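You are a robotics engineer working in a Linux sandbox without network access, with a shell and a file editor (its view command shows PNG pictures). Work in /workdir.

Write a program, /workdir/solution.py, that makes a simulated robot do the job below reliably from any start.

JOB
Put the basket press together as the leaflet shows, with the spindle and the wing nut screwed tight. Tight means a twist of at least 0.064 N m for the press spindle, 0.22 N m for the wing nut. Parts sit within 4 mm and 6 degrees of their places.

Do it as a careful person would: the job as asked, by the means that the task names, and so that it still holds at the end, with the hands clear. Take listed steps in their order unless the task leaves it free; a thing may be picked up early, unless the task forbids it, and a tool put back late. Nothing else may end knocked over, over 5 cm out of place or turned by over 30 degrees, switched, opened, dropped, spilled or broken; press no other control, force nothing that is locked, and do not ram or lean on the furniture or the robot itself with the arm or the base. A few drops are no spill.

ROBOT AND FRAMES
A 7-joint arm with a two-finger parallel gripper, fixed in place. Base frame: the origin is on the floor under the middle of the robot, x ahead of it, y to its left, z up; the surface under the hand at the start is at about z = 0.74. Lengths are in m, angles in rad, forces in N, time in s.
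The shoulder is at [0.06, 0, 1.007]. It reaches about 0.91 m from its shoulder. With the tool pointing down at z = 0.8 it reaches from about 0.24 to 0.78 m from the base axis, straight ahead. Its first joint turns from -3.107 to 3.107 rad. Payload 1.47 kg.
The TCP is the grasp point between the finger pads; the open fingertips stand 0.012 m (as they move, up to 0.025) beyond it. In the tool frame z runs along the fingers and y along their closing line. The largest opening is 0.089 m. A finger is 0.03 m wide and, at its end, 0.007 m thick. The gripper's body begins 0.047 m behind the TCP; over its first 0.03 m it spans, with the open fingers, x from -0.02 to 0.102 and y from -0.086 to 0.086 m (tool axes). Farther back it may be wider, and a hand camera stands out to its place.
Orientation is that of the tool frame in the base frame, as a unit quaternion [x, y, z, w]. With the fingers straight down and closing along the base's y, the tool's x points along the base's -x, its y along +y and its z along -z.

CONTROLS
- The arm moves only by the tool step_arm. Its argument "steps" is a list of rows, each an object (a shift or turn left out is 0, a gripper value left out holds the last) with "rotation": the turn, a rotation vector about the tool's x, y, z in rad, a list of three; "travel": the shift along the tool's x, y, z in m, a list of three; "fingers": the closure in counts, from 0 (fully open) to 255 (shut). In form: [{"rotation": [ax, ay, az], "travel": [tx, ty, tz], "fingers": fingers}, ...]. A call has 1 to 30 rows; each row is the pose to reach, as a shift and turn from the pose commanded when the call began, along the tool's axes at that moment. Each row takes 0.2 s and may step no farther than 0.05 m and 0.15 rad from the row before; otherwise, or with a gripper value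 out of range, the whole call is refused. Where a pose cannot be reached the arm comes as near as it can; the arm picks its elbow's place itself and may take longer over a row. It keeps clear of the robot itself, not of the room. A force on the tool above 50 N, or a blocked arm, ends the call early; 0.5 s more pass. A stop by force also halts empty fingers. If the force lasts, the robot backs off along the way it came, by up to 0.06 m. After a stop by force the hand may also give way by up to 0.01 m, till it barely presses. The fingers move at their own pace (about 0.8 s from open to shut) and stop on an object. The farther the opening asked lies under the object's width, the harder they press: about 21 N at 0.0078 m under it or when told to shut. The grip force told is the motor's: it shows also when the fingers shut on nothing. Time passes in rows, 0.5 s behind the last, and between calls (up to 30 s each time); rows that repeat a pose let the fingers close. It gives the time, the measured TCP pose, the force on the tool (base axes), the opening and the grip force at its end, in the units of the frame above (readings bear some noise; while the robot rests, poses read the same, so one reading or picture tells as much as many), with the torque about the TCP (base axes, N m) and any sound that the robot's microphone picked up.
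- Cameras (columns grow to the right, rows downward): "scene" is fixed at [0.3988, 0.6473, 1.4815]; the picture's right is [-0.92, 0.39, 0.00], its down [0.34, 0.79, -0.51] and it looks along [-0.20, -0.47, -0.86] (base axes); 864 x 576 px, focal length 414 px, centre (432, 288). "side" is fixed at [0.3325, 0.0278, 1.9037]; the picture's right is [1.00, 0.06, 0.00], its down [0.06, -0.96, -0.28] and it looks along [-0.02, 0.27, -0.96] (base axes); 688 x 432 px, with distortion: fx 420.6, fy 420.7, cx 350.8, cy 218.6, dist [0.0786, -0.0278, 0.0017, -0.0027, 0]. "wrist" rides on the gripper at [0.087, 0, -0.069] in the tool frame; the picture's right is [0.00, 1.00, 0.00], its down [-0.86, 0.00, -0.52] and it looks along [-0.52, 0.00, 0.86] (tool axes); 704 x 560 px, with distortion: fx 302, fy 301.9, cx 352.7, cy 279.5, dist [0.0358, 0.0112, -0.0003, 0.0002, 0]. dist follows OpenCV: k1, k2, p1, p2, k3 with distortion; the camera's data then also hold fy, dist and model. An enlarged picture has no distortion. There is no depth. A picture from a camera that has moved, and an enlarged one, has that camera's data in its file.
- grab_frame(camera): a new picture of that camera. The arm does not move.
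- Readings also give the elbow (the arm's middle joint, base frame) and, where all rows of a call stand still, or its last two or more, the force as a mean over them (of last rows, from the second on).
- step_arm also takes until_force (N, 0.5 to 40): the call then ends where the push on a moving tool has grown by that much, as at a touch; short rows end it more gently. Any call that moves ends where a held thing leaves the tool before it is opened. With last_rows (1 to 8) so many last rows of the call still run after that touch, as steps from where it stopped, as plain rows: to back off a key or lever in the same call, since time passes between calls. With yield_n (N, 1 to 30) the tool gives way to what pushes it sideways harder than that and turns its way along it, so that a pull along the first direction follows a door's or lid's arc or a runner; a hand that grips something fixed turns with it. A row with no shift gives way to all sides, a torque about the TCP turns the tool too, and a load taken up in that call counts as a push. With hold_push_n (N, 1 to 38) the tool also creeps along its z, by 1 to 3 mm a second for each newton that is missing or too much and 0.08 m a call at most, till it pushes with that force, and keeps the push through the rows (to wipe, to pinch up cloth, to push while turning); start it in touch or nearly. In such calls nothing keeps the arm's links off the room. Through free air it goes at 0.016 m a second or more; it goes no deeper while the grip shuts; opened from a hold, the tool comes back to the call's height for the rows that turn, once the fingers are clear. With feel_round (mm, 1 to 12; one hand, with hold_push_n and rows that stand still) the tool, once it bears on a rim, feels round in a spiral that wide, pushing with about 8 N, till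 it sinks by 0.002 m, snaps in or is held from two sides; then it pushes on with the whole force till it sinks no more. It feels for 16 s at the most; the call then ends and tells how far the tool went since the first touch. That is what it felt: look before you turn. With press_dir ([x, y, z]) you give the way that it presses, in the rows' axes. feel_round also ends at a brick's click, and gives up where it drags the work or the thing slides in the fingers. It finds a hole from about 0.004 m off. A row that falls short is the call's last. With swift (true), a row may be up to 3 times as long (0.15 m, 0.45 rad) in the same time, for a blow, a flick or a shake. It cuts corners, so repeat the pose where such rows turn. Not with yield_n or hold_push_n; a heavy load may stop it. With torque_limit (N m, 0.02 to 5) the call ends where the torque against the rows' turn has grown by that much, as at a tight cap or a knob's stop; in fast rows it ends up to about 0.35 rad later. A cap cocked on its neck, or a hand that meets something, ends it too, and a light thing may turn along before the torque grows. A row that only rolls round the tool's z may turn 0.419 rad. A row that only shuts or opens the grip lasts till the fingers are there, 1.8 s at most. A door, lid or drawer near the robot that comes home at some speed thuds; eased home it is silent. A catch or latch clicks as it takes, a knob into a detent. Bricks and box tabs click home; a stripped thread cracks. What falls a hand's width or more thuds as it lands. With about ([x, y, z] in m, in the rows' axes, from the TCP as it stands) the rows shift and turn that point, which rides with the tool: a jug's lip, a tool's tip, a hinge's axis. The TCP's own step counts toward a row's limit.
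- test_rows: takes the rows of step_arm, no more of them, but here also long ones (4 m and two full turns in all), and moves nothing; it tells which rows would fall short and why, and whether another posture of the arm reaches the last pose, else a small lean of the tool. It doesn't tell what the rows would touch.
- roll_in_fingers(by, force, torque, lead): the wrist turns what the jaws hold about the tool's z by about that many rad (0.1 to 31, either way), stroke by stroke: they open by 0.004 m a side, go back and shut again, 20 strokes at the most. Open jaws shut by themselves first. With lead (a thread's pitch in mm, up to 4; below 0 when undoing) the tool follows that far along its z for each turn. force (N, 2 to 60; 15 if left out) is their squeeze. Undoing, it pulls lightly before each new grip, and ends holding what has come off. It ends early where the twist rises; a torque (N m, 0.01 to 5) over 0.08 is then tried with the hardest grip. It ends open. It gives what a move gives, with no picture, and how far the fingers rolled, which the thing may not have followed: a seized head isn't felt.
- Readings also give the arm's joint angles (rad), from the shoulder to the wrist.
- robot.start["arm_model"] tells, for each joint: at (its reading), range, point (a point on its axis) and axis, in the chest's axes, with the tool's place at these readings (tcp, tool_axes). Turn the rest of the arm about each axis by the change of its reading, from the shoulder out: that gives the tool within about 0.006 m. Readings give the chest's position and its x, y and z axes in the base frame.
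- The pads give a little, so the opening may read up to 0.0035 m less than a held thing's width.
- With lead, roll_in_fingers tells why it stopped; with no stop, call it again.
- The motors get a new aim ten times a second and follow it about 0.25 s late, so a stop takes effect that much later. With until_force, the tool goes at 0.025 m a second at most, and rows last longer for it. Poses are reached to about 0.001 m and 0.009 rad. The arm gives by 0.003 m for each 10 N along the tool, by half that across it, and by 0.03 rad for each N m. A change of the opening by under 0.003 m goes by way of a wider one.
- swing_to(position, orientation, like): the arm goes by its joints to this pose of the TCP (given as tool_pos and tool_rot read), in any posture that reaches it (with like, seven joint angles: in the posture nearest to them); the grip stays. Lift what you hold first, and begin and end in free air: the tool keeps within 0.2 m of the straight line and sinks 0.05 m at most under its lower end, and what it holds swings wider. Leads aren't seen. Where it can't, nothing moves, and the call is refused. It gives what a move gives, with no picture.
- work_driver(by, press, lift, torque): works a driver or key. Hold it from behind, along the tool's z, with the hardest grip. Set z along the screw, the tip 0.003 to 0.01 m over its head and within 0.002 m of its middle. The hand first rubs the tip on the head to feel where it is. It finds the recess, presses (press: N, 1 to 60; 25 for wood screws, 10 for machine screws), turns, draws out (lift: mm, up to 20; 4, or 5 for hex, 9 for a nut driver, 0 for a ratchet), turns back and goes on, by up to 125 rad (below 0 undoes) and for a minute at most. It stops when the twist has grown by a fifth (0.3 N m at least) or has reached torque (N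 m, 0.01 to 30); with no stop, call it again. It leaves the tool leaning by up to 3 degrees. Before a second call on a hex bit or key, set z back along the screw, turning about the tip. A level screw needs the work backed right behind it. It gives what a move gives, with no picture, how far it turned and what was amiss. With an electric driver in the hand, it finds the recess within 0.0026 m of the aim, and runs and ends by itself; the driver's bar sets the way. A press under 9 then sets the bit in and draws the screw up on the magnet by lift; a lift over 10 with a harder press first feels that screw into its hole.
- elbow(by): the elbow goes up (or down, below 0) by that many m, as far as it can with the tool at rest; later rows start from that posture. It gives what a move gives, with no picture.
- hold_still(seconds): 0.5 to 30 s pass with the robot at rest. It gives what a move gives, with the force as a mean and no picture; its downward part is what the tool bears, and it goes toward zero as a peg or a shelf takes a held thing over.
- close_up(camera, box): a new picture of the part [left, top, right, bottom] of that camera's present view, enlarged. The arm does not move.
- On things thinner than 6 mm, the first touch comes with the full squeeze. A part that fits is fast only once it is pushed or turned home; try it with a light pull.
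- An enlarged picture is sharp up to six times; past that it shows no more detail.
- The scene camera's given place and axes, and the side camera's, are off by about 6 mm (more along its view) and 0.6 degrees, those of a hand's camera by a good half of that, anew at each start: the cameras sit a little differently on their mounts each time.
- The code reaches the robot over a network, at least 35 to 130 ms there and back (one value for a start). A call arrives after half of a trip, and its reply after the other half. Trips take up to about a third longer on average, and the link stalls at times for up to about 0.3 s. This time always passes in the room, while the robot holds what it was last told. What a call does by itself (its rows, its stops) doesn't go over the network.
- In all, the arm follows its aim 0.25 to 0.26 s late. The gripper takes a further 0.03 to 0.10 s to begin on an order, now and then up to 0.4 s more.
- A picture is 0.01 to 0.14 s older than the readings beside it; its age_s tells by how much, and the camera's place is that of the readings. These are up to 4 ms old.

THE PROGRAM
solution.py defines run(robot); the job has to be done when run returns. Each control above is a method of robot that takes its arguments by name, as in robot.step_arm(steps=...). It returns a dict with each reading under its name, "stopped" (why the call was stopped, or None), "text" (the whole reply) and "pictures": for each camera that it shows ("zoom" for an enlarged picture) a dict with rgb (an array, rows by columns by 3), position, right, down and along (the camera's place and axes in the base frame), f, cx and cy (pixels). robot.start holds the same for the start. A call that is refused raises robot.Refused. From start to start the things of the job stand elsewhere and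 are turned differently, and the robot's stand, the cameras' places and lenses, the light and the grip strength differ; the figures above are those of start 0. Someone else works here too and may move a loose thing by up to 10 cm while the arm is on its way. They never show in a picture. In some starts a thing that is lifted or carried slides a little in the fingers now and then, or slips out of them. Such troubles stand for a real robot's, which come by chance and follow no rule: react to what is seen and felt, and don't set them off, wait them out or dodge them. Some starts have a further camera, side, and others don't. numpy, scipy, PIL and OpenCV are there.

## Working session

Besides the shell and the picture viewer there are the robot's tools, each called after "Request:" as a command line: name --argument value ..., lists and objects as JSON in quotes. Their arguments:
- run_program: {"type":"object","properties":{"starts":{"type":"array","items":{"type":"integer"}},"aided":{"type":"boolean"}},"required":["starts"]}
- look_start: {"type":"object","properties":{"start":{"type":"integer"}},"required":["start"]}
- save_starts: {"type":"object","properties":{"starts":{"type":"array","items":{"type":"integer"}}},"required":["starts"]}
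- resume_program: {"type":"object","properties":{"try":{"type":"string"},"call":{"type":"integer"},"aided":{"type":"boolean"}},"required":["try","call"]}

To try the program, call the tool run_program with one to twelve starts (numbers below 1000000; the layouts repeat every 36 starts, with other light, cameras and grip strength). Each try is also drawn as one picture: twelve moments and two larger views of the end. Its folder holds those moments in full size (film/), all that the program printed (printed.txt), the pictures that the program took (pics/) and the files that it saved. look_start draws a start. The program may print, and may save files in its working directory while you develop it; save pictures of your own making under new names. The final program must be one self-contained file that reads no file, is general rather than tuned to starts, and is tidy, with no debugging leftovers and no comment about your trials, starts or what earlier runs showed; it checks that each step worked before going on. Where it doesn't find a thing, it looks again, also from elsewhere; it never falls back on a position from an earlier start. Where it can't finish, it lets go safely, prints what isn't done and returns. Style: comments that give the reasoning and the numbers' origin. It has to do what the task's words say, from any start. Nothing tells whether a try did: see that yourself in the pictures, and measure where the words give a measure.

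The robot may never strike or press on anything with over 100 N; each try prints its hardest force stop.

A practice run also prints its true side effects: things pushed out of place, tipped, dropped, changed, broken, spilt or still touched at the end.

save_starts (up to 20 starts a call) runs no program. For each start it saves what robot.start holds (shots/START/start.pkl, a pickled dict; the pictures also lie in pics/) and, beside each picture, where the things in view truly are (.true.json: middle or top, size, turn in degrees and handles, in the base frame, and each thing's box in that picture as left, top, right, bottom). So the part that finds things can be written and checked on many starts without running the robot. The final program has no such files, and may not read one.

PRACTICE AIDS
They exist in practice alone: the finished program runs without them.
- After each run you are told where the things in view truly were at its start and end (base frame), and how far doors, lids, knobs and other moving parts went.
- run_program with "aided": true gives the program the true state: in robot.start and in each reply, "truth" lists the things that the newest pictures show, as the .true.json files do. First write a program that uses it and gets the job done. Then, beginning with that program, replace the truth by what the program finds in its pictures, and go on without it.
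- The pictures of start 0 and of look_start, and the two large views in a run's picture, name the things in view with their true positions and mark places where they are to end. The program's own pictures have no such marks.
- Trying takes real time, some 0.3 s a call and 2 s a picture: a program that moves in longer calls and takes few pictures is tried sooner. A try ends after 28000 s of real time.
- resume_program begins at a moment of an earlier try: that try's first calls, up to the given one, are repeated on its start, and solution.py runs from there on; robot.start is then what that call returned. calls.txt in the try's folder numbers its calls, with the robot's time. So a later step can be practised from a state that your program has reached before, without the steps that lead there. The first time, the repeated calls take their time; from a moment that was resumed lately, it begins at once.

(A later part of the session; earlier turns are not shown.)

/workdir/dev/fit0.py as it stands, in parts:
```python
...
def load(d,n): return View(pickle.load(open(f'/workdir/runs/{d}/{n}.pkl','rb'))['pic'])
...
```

View /workdir/dev/m_side0.jpg

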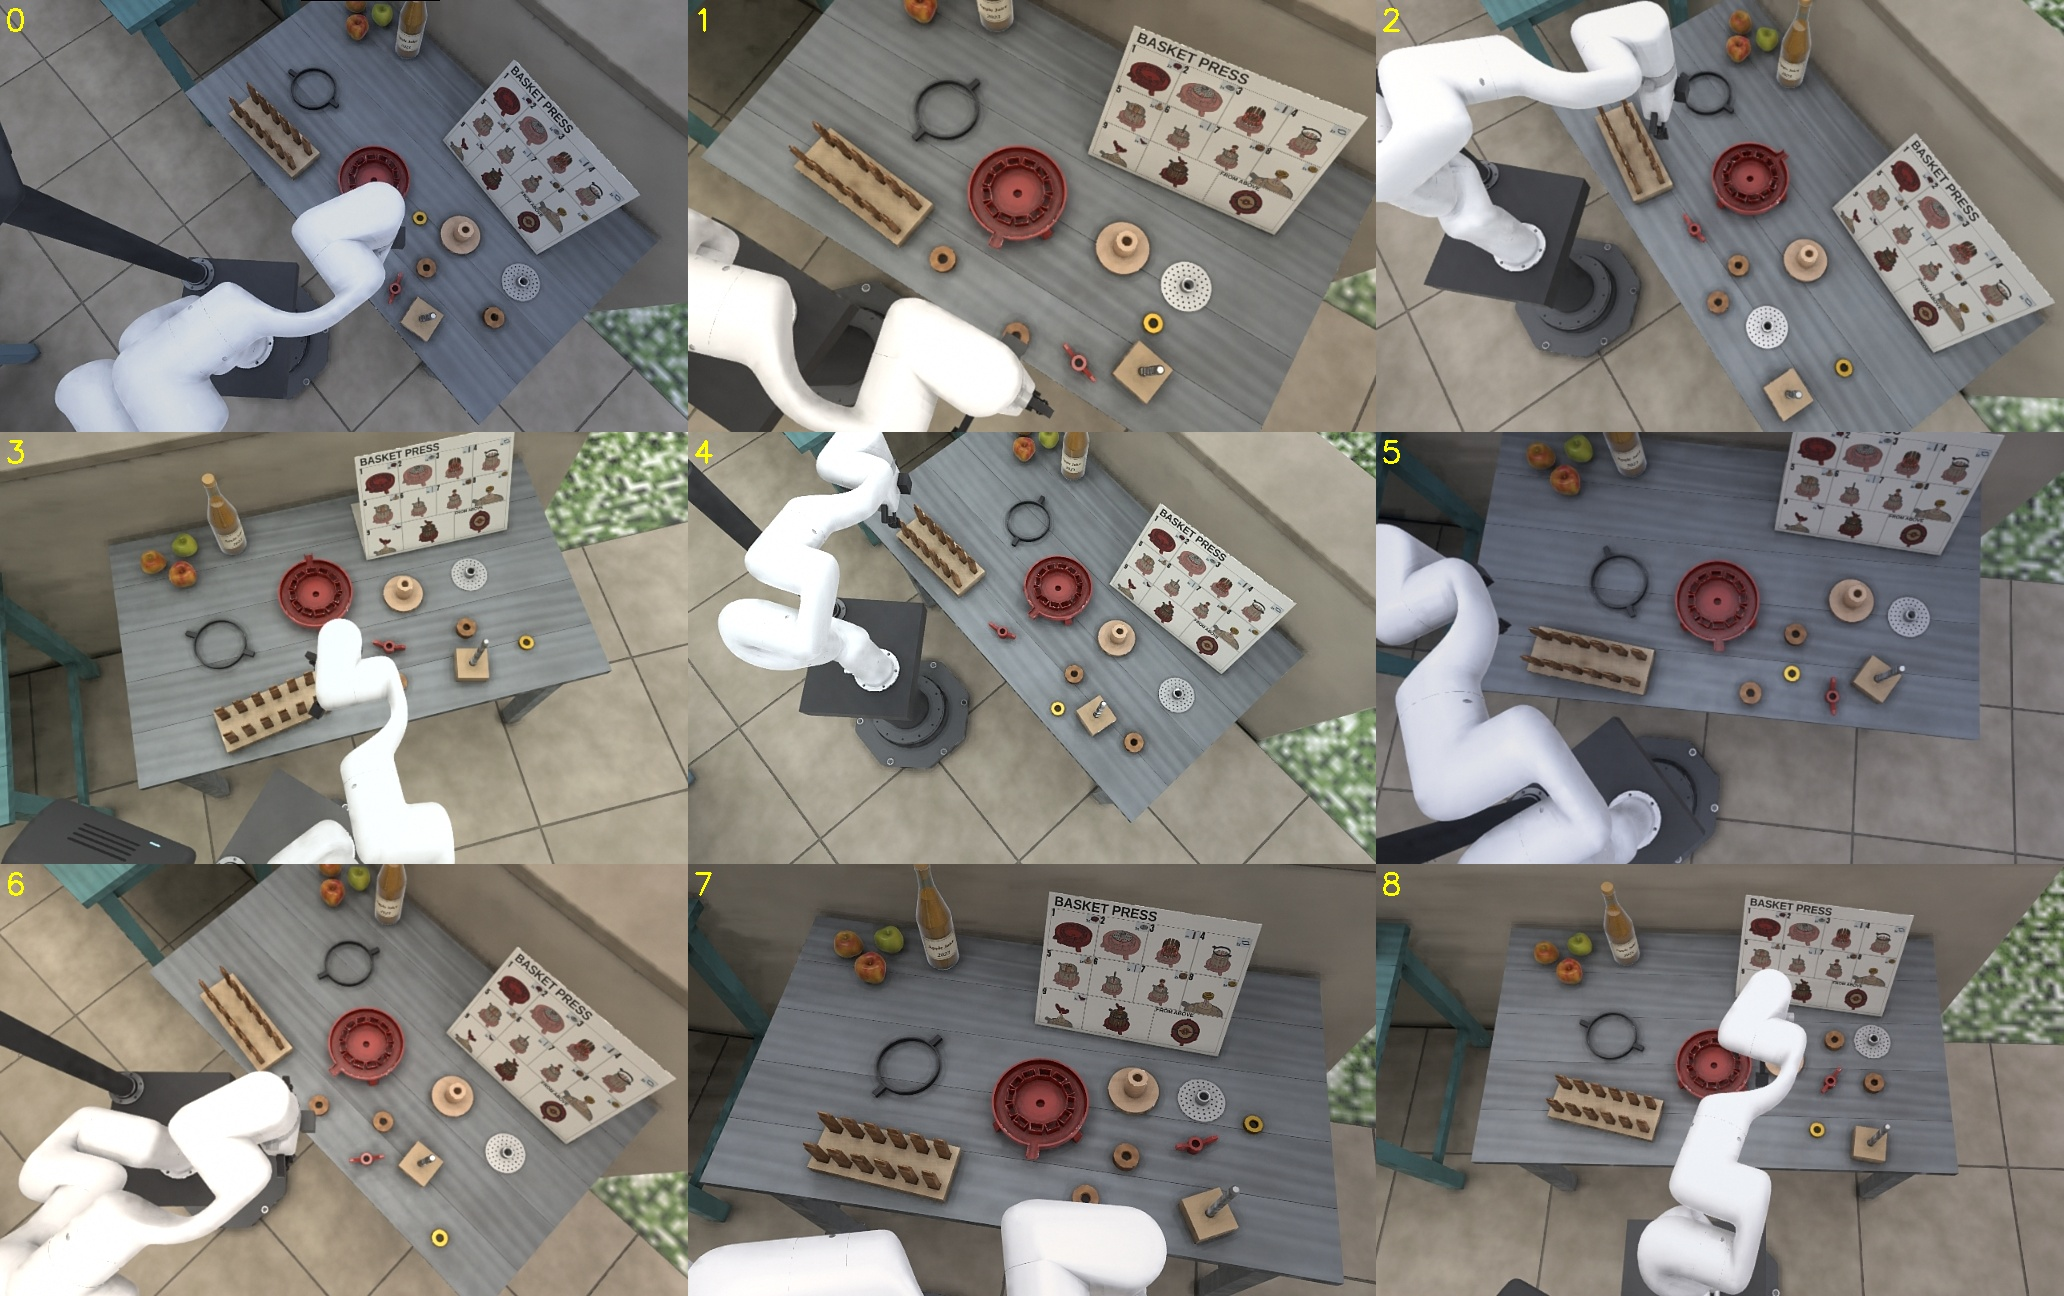

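```bash
cd /workdir; python3 - <<'EOF'
import pickle,json,numpy as np,glob
for s in range(36):
    st=pickle.load(open(f'shots/{s}/start.pkl','rb'))
    T={}
    for f in glob.glob(f'shots/{s}/pics/*.true.json'):
        j=json.load(open(f)); 
        for t in (j if isinstance(j,list) else j['things']):
            if 'middle' in t: T.setdefault(t['name'],set()).add(tuple(t['middle'][:2]))
            elif s<3: print(t)
    o=''
    for n,v in sorted(T.items()):
        v=np.array(list(v)); d=v-[.06,0]; r=np.hypot(*d.T); h=np.degrees(np.arctan2(d[:,1],d[:,0]))
        o+=f" {n.split()[-1][:4]} {r.min():.2f}"+(f"-{r.max():.2f}" if len(v)>1 else '')+f"@{h.min():.0f}"+(f"..{h.max():.0f}" if len(v)>1 else '')
    print(s,np.round(st['tool_pos'],2),o)
EOF
```

```text
{'name': 'press pan', 'centre': [0.359, 0.45, 0.773], 'size': [0.2, 0.228, 0.067], 'yaw': -49.0, 'tilt': 0, 'foot_top_z': [0.74, 0.807], 'box': [466, 69, 694, 262]}
{'name': 'oak stave', 'centre': [-0.043, 0.647, 0.801], 'size': [0.022, 0.012, 0.11], 'yaw': -43.0, 'tilt': 0, 'foot_top_z': [0.746, 0.856]}
{'name': 'oak stave', 'centre': [-0.009, 0.616, 0.801], 'size': [0.022, 0.012, 0.11], 'yaw': -43.0, 'tilt': 0, 'foot_top_z': [0.746, 0.856]}
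{'name': 'oak stave', 'centre': [0.025, 0.585, 0.801], 'size': [0.022, 0.012, 0.11], 'yaw': -43.0, 'tilt': 0, 'foot_top_z': [0.746, 0.856]}
{'name': 'oak stave', 'centre': [0.059, 0.554, 0.801], 'size': [0.022, 0.012, 0.11], 'yaw': -43.0, 'tilt': 0, 'foot_top_z': [0.746, 0.856]}
{'name': 'oak stave', 'centre': [0.093, 0.523, 0.801], 'size': [0.022, 0.012, 0.11], 'yaw': -43.0, 'tilt': 0, 'foot_top_z': [0.746, 0.856]}
{'name': 'oak stave', 'centre': [0.127, 0.492, 0.801], 'size': [0.022, 0.012, 0.11], 'yaw': -43.0, 'tilt': 0, 'foot_top_z': [0.746, 0.856]}
{'name': 'oak stave', 'centre': [0.001, 0.695, 0.801], 'size': [0.022, 0.012, 0.11], 'yaw': -43.0, 'tilt': 0, 'foot_top_z': [0.746, 0.856]}
{'name': 'oak stave', 'centre': [0.034, 0.663, 0.801], 'size': [0.022, 0.012, 0.11], 'yaw': -43.0, 'tilt': 0, 'foot_top_z': [0.746, 0.856]}
{'name': 'oak stave', 'centre': [0.068, 0.632, 0.801], 'size': [0.022, 0.012, 0.11], 'yaw': -43.0, 'tilt': 0, 'foot_top_z': [0.746, 0.856]}
{'name': 'oak stave', 'centre': [0.102, 0.601, 0.801], 'size': [0.022, 0.012, 0.11], 'yaw': -43.0, 'tilt': 0, 'foot_top_z': [0.746, 0.856]}
{'name': 'oak stave', 'centre': [0.136, 0.57, 0.801], 'size': [0.022, 0.012, 0.11], 'yaw': -43.0, 'tilt': 0, 'foot_top_z': [0.746, 0.856]}
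{'name': 'oak stave', 'centre': [0.17, 0.539, 0.801], 'size': [0.022, 0.012, 0.11], 'yaw': -43.0, 'tilt': 0, 'foot_top_z': [0.746, 0.856]}
{'name': 'press hoop', 'centre': [0.166, 0.76, 0.747], 'size': [0.196, 0.138, 0.015], 'yaw': 144.0, 'tilt': 0, 'foot_top_z': [0.74, 0.755]}
{'name': 'drain disc', 'centre': [0.775, 0.199, 0.752], 'size': [0.102, 0.102, 0.024], 'yaw': -164.0, 'tilt': 0, 'foot_top_z': [0.74, 0.764], 'box': [328, 367, 379, 402]}
{'name': 'press follower', 'centre': [0.613, 0.318, 0.777], 'size': [0.108, 0.108, 0.074], 'yaw': 129.0, 'tilt': 0, 'foot_top_z': [0.74, 0.814], 'box': [391, 297, 456, 362]}
{'name': 'press pan', 'centre': [0.359, 0.45, 0.773], 'size': [0.2, 0.228, 0.067], 'yaw': -49.0, 'tilt': 0, 'foot_top_z': [0.74, 0.807], 'box': [338, 146, 410, 199]}
{'name': 'oak stave', 'centre': [-0.043, 0.647, 0.801], 'size': [0.022, 0.012, 0.11], 'yaw': -43.0, 'tilt': 0, 'foot_top_z': [0.746, 0.856], 'box': [229, 96, 242, 118]}
{'name': 'oak stave', 'centre': [-0.009, 0.616, 0.801], 'size': [0.022, 0.012, 0.11], 'yaw': -43.0, 'tilt': 0, 'foot_top_z': [0.746, 0.856], 'box': [240, 107, 253, 129]}
{'name': 'oak stave', 'centre': [0.025, 0.585, 0.801], 'size': [0.022, 0.012, 0.11], 'yaw': -43.0, 'tilt': 0, 'foot_top_z': [0.746, 0.856], 'box': [250, 117, 263, 139]}
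{'name': 'oak stave', 'centre': [0.059, 0.554, 0.801], 'size': [0.022, 0.012, 0.11], 'yaw': -43.0, 'tilt': 0, 'foot_top_z': [0.746, 0.856], 'box': [262, 129, 274, 150]}
{'name': 'oak stave', 'centre': [0.093, 0.523, 0.801], 'size': [0.022, 0.012, 0.11], 'yaw': -43.0, 'tilt': 0, 'foot_top_z': [0.746, 0.856], 'box': [273, 139, 285, 160]}
{'name': 'oak stave', 'centre': [0.127, 0.492, 0.801], 'size': [0.022, 0.012, 0.11], 'yaw': -43.0, 'tilt': 0, 'foot_top_z': [0.746, 0.856], 'box': [284, 150, 296, 170]}
{'name': 'oak stave', 'centre': [0.001, 0.695, 0.801], 'size': [0.022, 0.012, 0.11], 'yaw': -43.0, 'tilt': 0, 'foot_top_z': [0.746, 0.856], 'box': [246, 82, 260, 105]}
{'name': 'oak stave', 'centre': [0.034, 0.663, 0.801], 'size': [0.022, 0.012, 0.11], 'yaw': -43.0, 'tilt': 0, 'foot_top_z': [0.746, 0.856], 'box': [257, 93, 270, 115]}
{'name': 'oak stave', 'centre': [0.068, 0.632, 0.801], 'size': [0.022, 0.012, 0.11], 'yaw': -43.0, 'tilt': 0, 'foot_top_z': [0.746, 0.856], 'box': [268, 103, 281, 125]}
{'name': 'oak stave', 'centre': [0.102, 0.601, 0.801], 'size': [0.022, 0.012, 0.11], 'yaw': -43.0, 'tilt': 0, 'foot_top_z': [0.746, 0.856], 'box': [279, 114, 291, 135]}
{'name': 'oak stave', 'centre': [0.136, 0.57, 0.801], 'size': [0.022, 0.012, 0.11], 'yaw': -43.0, 'tilt': 0, 'foot_top_z': [0.746, 0.856], 'box': [290, 125, 302, 146]}
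{'name': 'oak stave', 'centre': [0.17, 0.539, 0.801], 'size': [0.022, 0.012, 0.11], 'yaw': -43.0, 'tilt': 0, 'foot_top_z': [0.746, 0.856], 'box': [301, 135, 312, 156]}
{'name': 'press hoop', 'centre': [0.166, 0.76, 0.747], 'size': [0.196, 0.138, 0.015], 'yaw': 144.0, 'tilt': 0, 'foot_top_z': [0.74, 0.755], 'box': [288, 67, 339, 110]}
{'name': 'drain disc', 'centre': [0.775, 0.199, 0.752], 'size': [0.102, 0.102, 0.024], 'yaw': -164.0, 'tilt': 0, 'foot_top_z': [0.74, 0.764], 'box': [501, 263, 540, 301]}
{'name': 'press follower', 'centre': [0.613, 0.318, 0.777], 'size': [0.108, 0.108, 0.074], 'yaw': 129.0, 'tilt': 0, 'foot_top_z': [0.74, 0.814], 'box': [440, 215, 480, 254]}
{'name': 'press pan', 'centre': [0.359, 0.45, 0.773], 'size': [0.2, 0.228, 0.067], 'yaw': -49.0, 'tilt': 0, 'foot_top_z': [0.74, 0.807], 'box': [348, 333, 469, 464]}
{'name': 'oak stave', 'centre': [-0.043, 0.647, 0.801], 'size': [0.022, 0.012, 0.11], 'yaw': -43.0, 'tilt': 0, 'foot_top_z': [0.746, 0.856], 'box': [664, 389, 707, 413]}
{'name': 'oak stave', 'centre': [-0.009, 0.616, 0.801], 'size': [0.022, 0.012, 0.11], 'yaw': -43.0, 'tilt': 0, 'foot_top_z': [0.746, 0.856], 'box': [637, 380, 675, 404]}
{'name': 'oak stave', 'centre': [0.025, 0.585, 0.801], 'size': [0.022, 0.012, 0.11], 'yaw': -43.0, 'tilt': 0, 'foot_top_z': [0.746, 0.856], 'box': [610, 371, 644, 396]}
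{'name': 'oak stave', 'centre': [0.059, 0.554, 0.801], 'size': [0.022, 0.012, 0.11], 'yaw': -43.0, 'tilt': 0, 'foot_top_z': [0.746, 0.856], 'box': [583, 362, 614, 387]}
{'name': 'oak stave', 'centre': [0.093, 0.523, 0.801], 'size': [0.022, 0.012, 0.11], 'yaw': -43.0, 'tilt': 0, 'foot_top_z': [0.746, 0.856], 'box': [557, 353, 585, 379]}
{'name': 'oak stave', 'centre': [0.127, 0.492, 0.801], 'size': [0.022, 0.012, 0.11], 'yaw': -43.0, 'tilt': 0, 'foot_top_z': [0.746, 0.856], 'box': [532, 345, 557, 371]}
{'name': 'oak stave', 'centre': [0.001, 0.695, 0.801], 'size': [0.022, 0.012, 0.11], 'yaw': -43.0, 'tilt': 0, 'foot_top_z': [0.746, 0.856], 'box': [662, 429, 706, 451]}
{'name': 'oak stave', 'centre': [0.034, 0.663, 0.801], 'size': [0.022, 0.012, 0.11], 'yaw': -43.0, 'tilt': 0, 'foot_top_z': [0.746, 0.856], 'box': [633, 419, 673, 441]}
{'name': 'oak stave', 'centre': [0.068, 0.632, 0.801], 'size': [0.022, 0.012, 0.11], 'yaw': -43.0, 'tilt': 0, 'foot_top_z': [0.746, 0.856], 'box': [605, 409, 641, 432]}
{'name': 'oak stave', 'centre': [0.102, 0.601, 0.801], 'size': [0.022, 0.012, 0.11], 'yaw': -43.0, 'tilt': 0, 'foot_top_z': [0.746, 0.856], 'box': [578, 400, 610, 423]}
{'name': 'oak stave', 'centre': [0.136, 0.57, 0.801], 'size': [0.022, 0.012, 0.11], 'yaw': -43.0, 'tilt': 0, 'foot_top_z': [0.746, 0.856], 'box': [550, 390, 579, 414]}
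{'name': 'oak stave', 'centre': [0.17, 0.539, 0.801], 'size': [0.022, 0.012, 0.11], 'yaw': -43.0, 'tilt': 0, 'foot_top_z': [0.746, 0.856], 'box': [524, 381, 549, 405]}
{'name': 'press hoop', 'centre': [0.166, 0.76, 0.747], 'size': [0.196, 0.138, 0.015], 'yaw': 144.0, 'tilt': 0, 'foot_top_z': [0.74, 0.755], 'box': [540, 483, 675, 576]}
{'name': 'drain disc', 'centre': [0.775, 0.199, 0.752], 'size': [0.102, 0.102, 0.024], 'yaw': -164.0, 'tilt': 0, 'foot_top_z': [0.74, 0.764], 'box': [128, 342, 186, 394]}
{'name': 'press follower', 'centre': [0.613, 0.318, 0.777], 'size': [0.108, 0.108, 0.074], 'yaw': 129.0, 'tilt': 0, 'foot_top_z': [0.74, 0.814], 'box': [222, 359, 286, 420]}
0 [0.36 0.2  1.09] 
{'name': 'press pan', 'centre': [0.515, -0.298, 0.773], 'size': [0.2, 0.228, 0.067], 'yaw': -80.0, 'tilt': 0, 'foot_top_z': [0.74, 0.807], 'box': [399, 328, 540, 438]}
{'name': 'oak stave', 'centre': [0.354, 0.106, 0.801], 'size': [0.022, 0.012, 0.11], 'yaw': -95.0, 'tilt': 0, 'foot_top_z': [0.746, 0.856]}
{'name': 'oak stave', 'centre': [0.349, 0.06, 0.801], 'size': [0.022, 0.012, 0.11], 'yaw': -95.0, 'tilt': 0, 'foot_top_z': [0.746, 0.856]}
{'name': 'oak stave', 'centre': [0.345, 0.014, 0.801], 'size': [0.022, 0.012, 0.11], 'yaw': -95.0, 'tilt': 0, 'foot_top_z': [0.746, 0.856]}
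{'name': 'oak stave', 'centre': [0.341, -0.032, 0.801], 'size': [0.022, 0.012, 0.11], 'yaw': -95.0, 'tilt': 0, 'foot_top_z': [0.746, 0.856], 'box': [695, 279, 717, 298]}
{'name': 'oak stave', 'centre': [0.337, -0.077, 0.801], 'size': [0.022, 0.012, 0.11], 'yaw': -95.0, 'tilt': 0, 'foot_top_z': [0.746, 0.856], 'box': [656, 277, 718, 322]}
{'name': 'oak stave', 'centre': [0.332, -0.123, 0.801], 'size': [0.022, 0.012, 0.11], 'yaw': -95.0, 'tilt': 0, 'foot_top_z': [0.746, 0.856], 'box': [618, 274, 714, 327]}
{'name': 'oak stave', 'centre': [0.417, 0.1, 0.801], 'size': [0.022, 0.012, 0.11], 'yaw': -95.0, 'tilt': 0, 'foot_top_z': [0.746, 0.856]}
{'name': 'oak stave', 'centre': [0.413, 0.054, 0.801], 'size': [0.022, 0.012, 0.11], 'yaw': -95.0, 'tilt': 0, 'foot_top_z': [0.746, 0.856]}
{'name': 'oak stave', 'centre': [0.409, 0.008, 0.801], 'size': [0.022, 0.012, 0.11], 'yaw': -95.0, 'tilt': 0, 'foot_top_z': [0.746, 0.856], 'box': [697, 323, 718, 343]}
{'name': 'oak stave', 'centre': [0.405, -0.038, 0.801], 'size': [0.022, 0.012, 0.11], 'yaw': -95.0, 'tilt': 0, 'foot_top_z': [0.746, 0.856], 'box': [661, 320, 719, 367]}
{'name': 'oak stave', 'centre': [0.4, -0.083, 0.801], 'size': [0.022, 0.012, 0.11], 'yaw': -95.0, 'tilt': 0, 'foot_top_z': [0.746, 0.856], 'box': [626, 317, 716, 375]}
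{'name': 'oak stave', 'centre': [0.396, -0.129, 0.801], 'size': [0.022, 0.012, 0.11], 'yaw': -95.0, 'tilt': 0, 'foot_top_z': [0.746, 0.856], 'box': [592, 315, 671, 370]}
{'name': 'press hoop', 'centre': [0.615, -0.053, 0.747], 'size': [0.196, 0.138, 0.015], 'yaw': 168.0, 'tilt': 0, 'foot_top_z': [0.74, 0.755], 'box': [546, 367, 639, 439]}
{'name': 'drain disc', 'centre': [0.546, -0.684, 0.752], 'size': [0.102, 0.102, 0.024], 'yaw': -83.0, 'tilt': 0, 'foot_top_z': [0.74, 0.764], 'box': [221, 356, 264, 398]}
{'name': 'press follower', 'centre': [0.545, -0.536, 0.777], 'size': [0.108, 0.108, 0.074], 'yaw': -17.0, 'tilt': 0, 'foot_top_z': [0.74, 0.814], 'box': [286, 355, 350, 422]}
{'name': 'press pan', 'centre': [0.515, -0.298, 0.773], 'size': [0.2, 0.228, 0.067], 'yaw': -80.0, 'tilt': 0, 'foot_top_z': [0.74, 0.807], 'box': [280, 145, 379, 250]}
{'name': 'oak stave', 'centre': [0.354, 0.106, 0.801], 'size': [0.022, 0.012, 0.11], 'yaw': -95.0, 'tilt': 0, 'foot_top_z': [0.746, 0.856], 'box': [101, 145, 125, 170]}
{'name': 'oak stave', 'centre': [0.349, 0.06, 0.801], 'size': [0.022, 0.012, 0.11], 'yaw': -95.0, 'tilt': 0, 'foot_top_z': [0.746, 0.856], 'box': [118, 158, 142, 183]}
{'name': 'oak stave', 'centre': [0.345, 0.014, 0.801], 'size': [0.022, 0.012, 0.11], 'yaw': -95.0, 'tilt': 0, 'foot_top_z': [0.746, 0.856], 'box': [137, 172, 159, 196]}
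{'name': 'oak stave', 'centre': [0.341, -0.032, 0.801], 'size': [0.022, 0.012, 0.11], 'yaw': -95.0, 'tilt': 0, 'foot_top_z': [0.746, 0.856], 'box': [155, 186, 176, 209]}
{'name': 'oak stave', 'centre': [0.337, -0.077, 0.801], 'size': [0.022, 0.012, 0.11], 'yaw': -95.0, 'tilt': 0, 'foot_top_z': [0.746, 0.856], 'box': [173, 199, 193, 222]}
{'name': 'oak stave', 'centre': [0.332, -0.123, 0.801], 'size': [0.022, 0.012, 0.11], 'yaw': -95.0, 'tilt': 0, 'foot_top_z': [0.746, 0.856], 'box': [191, 213, 214, 235]}
{'name': 'oak stave', 'centre': [0.417, 0.1, 0.801], 'size': [0.022, 0.012, 0.11], 'yaw': -95.0, 'tilt': 0, 'foot_top_z': [0.746, 0.856], 'box': [124, 121, 147, 148]}
{'name': 'oak stave', 'centre': [0.413, 0.054, 0.801], 'size': [0.022, 0.012, 0.11], 'yaw': -95.0, 'tilt': 0, 'foot_top_z': [0.746, 0.856], 'box': [141, 134, 164, 160]}
{'name': 'oak stave', 'centre': [0.409, 0.008, 0.801], 'size': [0.022, 0.012, 0.11], 'yaw': -95.0, 'tilt': 0, 'foot_top_z': [0.746, 0.856], 'box': [159, 148, 181, 173]}
{'name': 'oak stave', 'centre': [0.405, -0.038, 0.801], 'size': [0.022, 0.012, 0.11], 'yaw': -95.0, 'tilt': 0, 'foot_top_z': [0.746, 0.856], 'box': [177, 161, 198, 185]}
{'name': 'oak stave', 'centre': [0.4, -0.083, 0.801], 'size': [0.022, 0.012, 0.11], 'yaw': -95.0, 'tilt': 0, 'foot_top_z': [0.746, 0.856], 'box': [196, 174, 215, 198]}
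{'name': 'oak stave', 'centre': [0.396, -0.129, 0.801], 'size': [0.022, 0.012, 0.11], 'yaw': -95.0, 'tilt': 0, 'foot_top_z': [0.746, 0.856], 'box': [214, 188, 234, 211]}
{'name': 'press hoop', 'centre': [0.615, -0.053, 0.747], 'size': [0.196, 0.138, 0.015], 'yaw': 168.0, 'tilt': 0, 'foot_top_z': [0.74, 0.755], 'box': [224, 78, 292, 142]}
{'name': 'drain disc', 'centre': [0.546, -0.684, 0.752], 'size': [0.102, 0.102, 0.024], 'yaw': -83.0, 'tilt': 0, 'foot_top_z': [0.74, 0.764], 'box': [472, 262, 523, 312]}
{'name': 'press follower', 'centre': [0.545, -0.536, 0.777], 'size': [0.108, 0.108, 0.074], 'yaw': -17.0, 'tilt': 0, 'foot_top_z': [0.74, 0.814], 'box': [407, 222, 461, 275]}
{'name': 'press pan', 'centre': [0.515, -0.298, 0.773], 'size': [0.2, 0.228, 0.067], 'yaw': -80.0, 'tilt': 0, 'foot_top_z': [0.74, 0.807], 'box': [538, 271, 631, 335]}
{'name': 'oak stave', 'centre': [0.354, 0.106, 0.801], 'size': [0.022, 0.012, 0.11], 'yaw': -95.0, 'tilt': 0, 'foot_top_z': [0.746, 0.856], 'box': [543, 401, 565, 443]}
{'name': 'oak stave', 'centre': [0.349, 0.06, 0.801], 'size': [0.022, 0.012, 0.11], 'yaw': -95.0, 'tilt': 0, 'foot_top_z': [0.746, 0.856], 'box': [560, 388, 582, 428]}
{'name': 'oak stave', 'centre': [0.345, 0.014, 0.801], 'size': [0.022, 0.012, 0.11], 'yaw': -95.0, 'tilt': 0, 'foot_top_z': [0.746, 0.856], 'box': [576, 375, 597, 415]}
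{'name': 'oak stave', 'centre': [0.341, -0.032, 0.801], 'size': [0.022, 0.012, 0.11], 'yaw': -95.0, 'tilt': 0, 'foot_top_z': [0.746, 0.856], 'box': [591, 363, 612, 403]}
{'name': 'oak stave', 'centre': [0.337, -0.077, 0.801], 'size': [0.022, 0.012, 0.11], 'yaw': -95.0, 'tilt': 0, 'foot_top_z': [0.746, 0.856], 'box': [604, 353, 625, 391]}
{'name': 'oak stave', 'centre': [0.332, -0.123, 0.801], 'size': [0.022, 0.012, 0.11], 'yaw': -95.0, 'tilt': 0, 'foot_top_z': [0.746, 0.856], 'box': [617, 342, 638, 380]}
{'name': 'oak stave', 'centre': [0.417, 0.1, 0.801], 'size': [0.022, 0.012, 0.11], 'yaw': -95.0, 'tilt': 0, 'foot_top_z': [0.746, 0.856], 'box': [515, 377, 534, 416]}
{'name': 'oak stave', 'centre': [0.413, 0.054, 0.801], 'size': [0.022, 0.012, 0.11], 'yaw': -95.0, 'tilt': 0, 'foot_top_z': [0.746, 0.856], 'box': [531, 365, 551, 404]}
{'name': 'oak stave', 'centre': [0.409, 0.008, 0.801], 'size': [0.022, 0.012, 0.11], 'yaw': -95.0, 'tilt': 0, 'foot_top_z': [0.746, 0.856], 'box': [547, 354, 567, 392]}
{'name': 'oak stave', 'centre': [0.405, -0.038, 0.801], 'size': [0.022, 0.012, 0.11], 'yaw': -95.0, 'tilt': 0, 'foot_top_z': [0.746, 0.856], 'box': [561, 343, 581, 381]}
{'name': 'oak stave', 'centre': [0.4, -0.083, 0.801], 'size': [0.022, 0.012, 0.11], 'yaw': -95.0, 'tilt': 0, 'foot_top_z': [0.746, 0.856], 'box': [575, 334, 594, 371]}
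{'name': 'oak stave', 'centre': [0.396, -0.129, 0.801], 'size': [0.022, 0.012, 0.11], 'yaw': -95.0, 'tilt': 0, 'foot_top_z': [0.746, 0.856], 'box': [588, 325, 607, 361]}
{'name': 'press hoop', 'centre': [0.615, -0.053, 0.747], 'size': [0.196, 0.138, 0.015], 'yaw': 168.0, 'tilt': 0, 'foot_top_z': [0.74, 0.755], 'box': [464, 306, 521, 357]}
{'name': 'drain disc', 'centre': [0.546, -0.684, 0.752], 'size': [0.102, 0.102, 0.024], 'yaw': -83.0, 'tilt': 0, 'foot_top_z': [0.74, 0.764], 'box': [618, 251, 645, 267]}
{'name': 'press follower', 'centre': [0.545, -0.536, 0.777], 'size': [0.108, 0.108, 0.074], 'yaw': -17.0, 'tilt': 0, 'foot_top_z': [0.74, 0.814], 'box': [590, 251, 629, 284]}
1 [ 0.21 -0.48  1.04] 
{'name': 'press pan', 'centre': [0.61, 0.283, 0.773], 'size': [0.2, 0.228, 0.067], 'yaw': 138.0, 'tilt': 0, 'foot_top_z': [0.74, 0.807], 'box': [284, 262, 432, 384]}
{'name': 'oak stave', 'centre': [0.184, 0.384, 0.801], 'size': [0.022, 0.012, 0.11], 'yaw': -53.0, 'tilt': 0, 'foot_top_z': [0.746, 0.856]}
{'name': 'oak stave', 'centre': [0.211, 0.347, 0.801], 'size': [0.022, 0.012, 0.11], 'yaw': -53.0, 'tilt': 0, 'foot_top_z': [0.746, 0.856]}
{'name': 'oak stave', 'centre': [0.239, 0.31, 0.801], 'size': [0.022, 0.012, 0.11], 'yaw': -53.0, 'tilt': 0, 'foot_top_z': [0.746, 0.856]}
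{'name': 'oak stave', 'centre': [0.266, 0.273, 0.801], 'size': [0.022, 0.012, 0.11], 'yaw': -53.0, 'tilt': 0, 'foot_top_z': [0.746, 0.856], 'box': [341, -5, 373, 26]}
{'name': 'oak stave', 'centre': [0.293, 0.236, 0.801], 'size': [0.022, 0.012, 0.11], 'yaw': -53.0, 'tilt': 0, 'foot_top_z': [0.746, 0.856], 'box': [287, 12, 330, 65]}
{'name': 'oak stave', 'centre': [0.321, 0.2, 0.801], 'size': [0.022, 0.012, 0.11], 'yaw': -53.0, 'tilt': 0, 'foot_top_z': [0.746, 0.856], 'box': [241, 64, 293, 102]}
{'name': 'oak stave', 'centre': [0.235, 0.422, 0.801], 'size': [0.022, 0.012, 0.11], 'yaw': -53.0, 'tilt': 0, 'foot_top_z': [0.746, 0.856]}
{'name': 'oak stave', 'centre': [0.262, 0.385, 0.801], 'size': [0.022, 0.012, 0.11], 'yaw': -53.0, 'tilt': 0, 'foot_top_z': [0.746, 0.856], 'box': [474, -9, 522, 12]}
{'name': 'oak stave', 'centre': [0.29, 0.348, 0.801], 'size': [0.022, 0.012, 0.11], 'yaw': -53.0, 'tilt': 0, 'foot_top_z': [0.746, 0.856], 'box': [425, 3, 490, 60]}
{'name': 'oak stave', 'centre': [0.317, 0.312, 0.801], 'size': [0.022, 0.012, 0.11], 'yaw': -53.0, 'tilt': 0, 'foot_top_z': [0.746, 0.856], 'box': [382, 58, 426, 96]}
{'name': 'oak stave', 'centre': [0.345, 0.275, 0.801], 'size': [0.022, 0.012, 0.11], 'yaw': -53.0, 'tilt': 0, 'foot_top_z': [0.746, 0.856], 'box': [342, 101, 374, 137]}
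{'name': 'oak stave', 'centre': [0.372, 0.238, 0.801], 'size': [0.022, 0.012, 0.11], 'yaw': -53.0, 'tilt': 0, 'foot_top_z': [0.746, 0.856], 'box': [300, 133, 334, 172]}
{'name': 'press hoop', 'centre': [0.436, 0.538, 0.747], 'size': [0.196, 0.138, 0.015], 'yaw': 150.0, 'tilt': 0, 'foot_top_z': [0.74, 0.755], 'box': [511, 109, 675, 266]}
{'name': 'drain disc', 'centre': [0.71, -0.086, 0.752], 'size': [0.102, 0.102, 0.024], 'yaw': -137.0, 'tilt': 0, 'foot_top_z': [0.74, 0.764], 'box': [105, 336, 174, 382]}
{'name': 'press follower', 'centre': [0.779, 0.094, 0.777], 'size': [0.108, 0.108, 0.074], 'yaw': -26.0, 'tilt': 0, 'foot_top_z': [0.74, 0.814], 'box': [233, 365, 286, 432]}
{'name': 'press pan', 'centre': [0.61, 0.283, 0.773], 'size': [0.2, 0.228, 0.067], 'yaw': 138.0, 'tilt': 0, 'foot_top_z': [0.74, 0.807], 'box': [336, 142, 413, 215]}
{'name': 'oak stave', 'centre': [0.184, 0.384, 0.801], 'size': [0.022, 0.012, 0.11], 'yaw': -53.0, 'tilt': 0, 'foot_top_z': [0.746, 0.856], 'box': [221, 105, 230, 121]}
{'name': 'oak stave', 'centre': [0.211, 0.347, 0.801], 'size': [0.022, 0.012, 0.11], 'yaw': -53.0, 'tilt': 0, 'foot_top_z': [0.746, 0.856], 'box': [226, 114, 237, 133]}
{'name': 'oak stave', 'centre': [0.239, 0.31, 0.801], 'size': [0.022, 0.012, 0.11], 'yaw': -53.0, 'tilt': 0, 'foot_top_z': [0.746, 0.856], 'box': [232, 128, 243, 146]}
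{'name': 'oak stave', 'centre': [0.266, 0.273, 0.801], 'size': [0.022, 0.012, 0.11], 'yaw': -53.0, 'tilt': 0, 'foot_top_z': [0.746, 0.856], 'box': [239, 142, 251, 164]}
{'name': 'oak stave', 'centre': [0.293, 0.236, 0.801], 'size': [0.022, 0.012, 0.11], 'yaw': -53.0, 'tilt': 0, 'foot_top_z': [0.746, 0.856], 'box': [246, 157, 257, 176]}
{'name': 'oak stave', 'centre': [0.321, 0.2, 0.801], 'size': [0.022, 0.012, 0.11], 'yaw': -53.0, 'tilt': 0, 'foot_top_z': [0.746, 0.856], 'box': [254, 172, 266, 195]}
{'name': 'oak stave', 'centre': [0.235, 0.422, 0.801], 'size': [0.022, 0.012, 0.11], 'yaw': -53.0, 'tilt': 0, 'foot_top_z': [0.746, 0.856], 'box': [244, 99, 253, 116]}
{'name': 'oak stave', 'centre': [0.262, 0.385, 0.801], 'size': [0.022, 0.012, 0.11], 'yaw': -53.0, 'tilt': 0, 'foot_top_z': [0.746, 0.856], 'box': [249, 104, 258, 130]}
{'name': 'oak stave', 'centre': [0.29, 0.348, 0.801], 'size': [0.022, 0.012, 0.11], 'yaw': -53.0, 'tilt': 0, 'foot_top_z': [0.746, 0.856], 'box': [256, 118, 265, 142]}
{'name': 'oak stave', 'centre': [0.317, 0.312, 0.801], 'size': [0.022, 0.012, 0.11], 'yaw': -53.0, 'tilt': 0, 'foot_top_z': [0.746, 0.856], 'box': [263, 133, 272, 156]}
{'name': 'oak stave', 'centre': [0.345, 0.275, 0.801], 'size': [0.022, 0.012, 0.11], 'yaw': -53.0, 'tilt': 0, 'foot_top_z': [0.746, 0.856], 'box': [270, 147, 280, 171]}
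{'name': 'oak stave', 'centre': [0.372, 0.238, 0.801], 'size': [0.022, 0.012, 0.11], 'yaw': -53.0, 'tilt': 0, 'foot_top_z': [0.746, 0.856], 'box': [277, 162, 288, 184]}
{'name': 'press hoop', 'centre': [0.436, 0.538, 0.747], 'size': [0.196, 0.138, 0.015], 'yaw': 150.0, 'tilt': 0, 'foot_top_z': [0.74, 0.755], 'box': [304, 71, 358, 115]}
{'name': 'drain disc', 'centre': [0.71, -0.086, 0.752], 'size': [0.102, 0.102, 0.024], 'yaw': -137.0, 'tilt': 0, 'foot_top_z': [0.74, 0.764], 'box': [370, 306, 412, 349]}
{'name': 'press follower', 'centre': [0.779, 0.094, 0.777], 'size': [0.108, 0.108, 0.074], 'yaw': -26.0, 'tilt': 0, 'foot_top_z': [0.74, 0.814], 'box': [407, 239, 451, 282]}
{'name': 'press pan', 'centre': [0.61, 0.283, 0.773], 'size': [0.2, 0.228, 0.067], 'yaw': 138.0, 'tilt': 0, 'foot_top_z': [0.74, 0.807], 'box': [447, 197, 546, 282]}
{'name': 'oak stave', 'centre': [0.184, 0.384, 0.801], 'size': [0.022, 0.012, 0.11], 'yaw': -53.0, 'tilt': 0, 'foot_top_z': [0.746, 0.856], 'box': [609, 411, 639, 426]}
{'name': 'oak stave', 'centre': [0.211, 0.347, 0.801], 'size': [0.022, 0.012, 0.11], 'yaw': -53.0, 'tilt': 0, 'foot_top_z': [0.746, 0.856], 'box': [610, 384, 639, 401]}
{'name': 'oak stave', 'centre': [0.239, 0.31, 0.801], 'size': [0.022, 0.012, 0.11], 'yaw': -53.0, 'tilt': 0, 'foot_top_z': [0.746, 0.856], 'box': [610, 359, 639, 377]}
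{'name': 'oak stave', 'centre': [0.266, 0.273, 0.801], 'size': [0.022, 0.012, 0.11], 'yaw': -53.0, 'tilt': 0, 'foot_top_z': [0.746, 0.856], 'box': [611, 334, 639, 355]}
{'name': 'oak stave', 'centre': [0.293, 0.236, 0.801], 'size': [0.022, 0.012, 0.11], 'yaw': -53.0, 'tilt': 0, 'foot_top_z': [0.746, 0.856], 'box': [612, 311, 640, 334]}
{'name': 'oak stave', 'centre': [0.321, 0.2, 0.801], 'size': [0.022, 0.012, 0.11], 'yaw': -53.0, 'tilt': 0, 'foot_top_z': [0.746, 0.856], 'box': [613, 289, 640, 314]}
{'name': 'oak stave', 'centre': [0.235, 0.422, 0.801], 'size': [0.022, 0.012, 0.11], 'yaw': -53.0, 'tilt': 0, 'foot_top_z': [0.746, 0.856], 'box': [575, 402, 601, 417]}
{'name': 'oak stave', 'centre': [0.262, 0.385, 0.801], 'size': [0.022, 0.012, 0.11], 'yaw': -53.0, 'tilt': 0, 'foot_top_z': [0.746, 0.856], 'box': [577, 376, 602, 393]}
{'name': 'oak stave', 'centre': [0.29, 0.348, 0.801], 'size': [0.022, 0.012, 0.11], 'yaw': -53.0, 'tilt': 0, 'foot_top_z': [0.746, 0.856], 'box': [578, 351, 603, 370]}
{'name': 'oak stave', 'centre': [0.317, 0.312, 0.801], 'size': [0.022, 0.012, 0.11], 'yaw': -53.0, 'tilt': 0, 'foot_top_z': [0.746, 0.856], 'box': [580, 327, 604, 348]}
{'name': 'oak stave', 'centre': [0.345, 0.275, 0.801], 'size': [0.022, 0.012, 0.11], 'yaw': -53.0, 'tilt': 0, 'foot_top_z': [0.746, 0.856], 'box': [581, 304, 605, 327]}
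{'name': 'oak stave', 'centre': [0.372, 0.238, 0.801], 'size': [0.022, 0.012, 0.11], 'yaw': -53.0, 'tilt': 0, 'foot_top_z': [0.746, 0.856], 'box': [583, 283, 606, 307]}
{'name': 'press hoop', 'centre': [0.436, 0.538, 0.747], 'size': [0.196, 0.138, 0.015], 'yaw': 150.0, 'tilt': 0, 'foot_top_z': [0.74, 0.755], 'box': [432, 326, 499, 422]}
{'name': 'drain disc', 'centre': [0.71, -0.086, 0.752], 'size': [0.102, 0.102, 0.024], 'yaw': -137.0, 'tilt': 0, 'foot_top_z': [0.74, 0.764], 'box': [546, 130, 583, 160]}
{'name': 'press follower', 'centre': [0.779, 0.094, 0.777], 'size': [0.108, 0.108, 0.074], 'yaw': -26.0, 'tilt': 0, 'foot_top_z': [0.74, 0.814], 'box': [480, 137, 521, 180]}
2 [0.41 0.27 1.04] 
3 [0.36 0.14 1.02] 
4 [0.15 0.35 1.04] 
5 [0.14 0.47 1.03] 
6 [0.38 0.01 1.08] 
7 [ 0.41 -0.16  1.06] 
8 [ 0.47 -0.09  1.11] 
9 [0.21 0.3  1.11] 
10 [0.17 0.46 1.07] 
11 [0.33 0.16 1.01] 
12 [ 0.45 -0.09  1.01] 
13 [ 0.3  -0.35  1.1 ] 
14 [0.16 0.45 1.02] 
15 [0.46 0.09 1.11] 
16 [ 0.45 -0.02  1.01] 
17 [0.39 0.03 1.09] 
18 [0.27 0.35 1.02] 
19 [0.26 0.39 1.11] 
20 [0.19 0.34 1.11] 
21 [0.24 0.38 1.03] 
22 [0.31 0.4  1.01] 
23 [0.3  0.37 1.08] 
24 [0.25 0.28 1.03] 
25 [0.3  0.34 1.09] 
26 [0.24 0.28 1.05] 
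27 [0.39 0.25 1.08] 
28 [ 0.26 -0.3   1.07] 
29 [ 0.39 -0.01  1.1 ] 
30 [0.15 0.39 1.03] 
31 [ 0.45 -0.12  1.11] 
32 [0.43 0.3  1.04] 
33 [0.44 0.22 1.11] 
34 [0.37 0.11 1.11] 
35 [0.38 0.07 1.05] 
```

```bash
cd /workdir; cat > dev/truth.py <<'EOF'
import pickle,json,numpy as np,glob
def truth(s):
    T={}
    for f in glob.glob(f'/workdir/shots/{s%36}/pics/*.true.json'):
        j=json.load(open(f))
        for t in (j if isinstance(j,list) else j['things']):
            T.setdefault(t['name'].split()[-1],set()).add(tuple(t['centre'][:2])+(t['yaw'],))
    T={k:np.array(sorted(v)) for k,v in T.items()}
    a=np.radians(T['pan'][0,2]-90); T['pan'][0,:2]-=.008*np.array([np.cos(a),np.sin(a)]); T['pan'][0,2]-=90
    return T
if __name__=='__main__':
  for s in range(36):
    o=''
    for n,v in sorted(truth(s).items()):
        d=v[:,:2]-[.06,0]; r=np.hypot(*d.T); h=np.degrees(np.arctan2(d[:,1],d[:,0]))
        o+=f" {n[:4]} {r.min():.2f}"+(f"-{r.max():.2f}" if len(v)>1 else '')+f"@{h.min():.0f}"+(f"..{h.max():.0f}" if len(v)>1 else '')
    print(s,o)
EOF
python3 dev/truth.py
```

```text
0  disc 0.74@16 foll 0.64@30 hoop 0.77@82 pan 0.55@56 stav 0.50-0.70@78..99
1  disc 0.84@-55 foll 0.72@-48 hoop 0.56@-5 pan 0.55@-33 stav 0.28-0.37@-24..20
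2  disc 0.66@-8 foll 0.73@7 hoop 0.66@55 pan 0.61@27 stav 0.33-0.46@37..72
3  disc 0.83@3 foll 0.70@14 hoop 0.60@60 pan 0.66@35 stav 0.34-0.42@35..73
4  disc 0.86@-1 foll 0.70@11 hoop 0.65@52 pan 0.57@28 stav 0.34-0.48@52..85
5  disc 0.81@-4 foll 0.73@5 hoop 0.57@56 pan 0.54@30 stav 0.31-0.47@49..83
6  disc 0.83@0 foll 0.71@12 hoop 0.69@52 pan 0.55@31 stav 0.31-0.47@50..84
7  disc 0.82@1 foll 0.72@10 hoop 0.58@53 pan 0.56@21 stav 0.31-0.43@36..74
8  disc 0.74@-35 foll 0.57@-18 hoop 0.67@27 pan 0.50@2 stav 0.38-0.59@24..48
9  disc 0.87@2 foll 0.70@-1 hoop 0.66@45 pan 0.58@20 stav 0.33-0.48@35..68
10  disc 0.65@23 foll 0.61@36 hoop 0.72@72 pan 0.55@55 stav 0.48-0.72@80..96
11  disc 0.75@7 foll 0.67@19 hoop 0.63@66 pan 0.54@34 stav 0.36-0.51@60..91
12  disc 0.75@2 foll 0.64@12 hoop 0.63@61 pan 0.54@30 stav 0.33-0.51@48..79
13  disc 0.80@-52 foll 0.70@-42 hoop 0.52@4 pan 0.48@-28 stav 0.28-0.39@-6..36
14  disc 0.77@5 foll 0.66@13 hoop 0.62@60 pan 0.51@30 stav 0.32-0.52@56..86
15  disc 0.75@2 foll 0.73@17 hoop 0.71@59 pan 0.61@35 stav 0.47-0.56@53..80
16  disc 0.77@-50 foll 0.71@-37 hoop 0.54@2 pan 0.52@-28 stav 0.28-0.37@-17..27
17  disc 0.73@7 foll 0.69@27 hoop 0.77@63 pan 0.45@47 stav 0.45-0.65@67..89
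18  disc 0.81@1 foll 0.69@12 hoop 0.65@54 pan 0.56@26 stav 0.34-0.50@45..77
19  disc 0.57@-13 foll 0.58@2 hoop 0.81@33 pan 0.58@21 stav 0.41-0.63@40..62
20  disc 0.81@5 foll 0.71@15 hoop 0.64@64 pan 0.54@29 stav 0.38-0.49@46..78
21  disc 0.77@4 foll 0.64@33 hoop 0.58@59 pan 0.46@26 stav 0.35-0.48@53..86
22  disc 0.83@9 foll 0.76@19 hoop 0.68@63 pan 0.62@32 stav 0.47-0.56@52..79
23  disc 0.69@-31 foll 0.64@-18 hoop 0.76@23 pan 0.44@6 stav 0.45-0.65@26..49
24  disc 0.81@12 foll 0.71@19 hoop 0.69@64 pan 0.63@35 stav 0.45-0.58@54..81
25  disc 0.63@16 foll 0.63@31 hoop 0.65@72 pan 0.51@51 stav 0.42-0.60@70..96
26  disc 0.76@-5 foll 0.66@27 hoop 0.70@45 pan 0.47@13 stav 0.39-0.47@41..73
27  disc 0.64@-17 foll 0.62@-3 hoop 0.87@42 pan 0.60@17 stav 0.49-0.71@39..57
28  disc 0.85@-56 foll 0.74@-48 hoop 0.54@-7 pan 0.52@-35 stav 0.25-0.36@-30..18
29  disc 0.57@-21 foll 0.61@12 hoop 0.73@27 pan 0.39@17 stav 0.49-0.72@38..53
30  disc 0.85@-1 foll 0.72@13 hoop 0.64@46 pan 0.55@24 stav 0.33-0.42@41..79
31  disc 0.87@2 foll 0.77@15 hoop 0.68@52 pan 0.66@31 stav 0.36-0.51@43..74
32  disc 0.83@9 foll 0.72@20 hoop 0.67@74 pan 0.67@37 stav 0.37-0.48@36..68
33  disc 0.80@3 foll 0.74@20 hoop 0.73@58 pan 0.56@37 stav 0.46-0.60@54..79
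34  disc 0.85@0 foll 0.76@11 hoop 0.67@55 pan 0.63@26 stav 0.40-0.52@42..72
35  disc 0.79@-51 foll 0.65@-44 hoop 0.56@1 pan 0.52@-26 stav 0.25-0.36@-15..33
```

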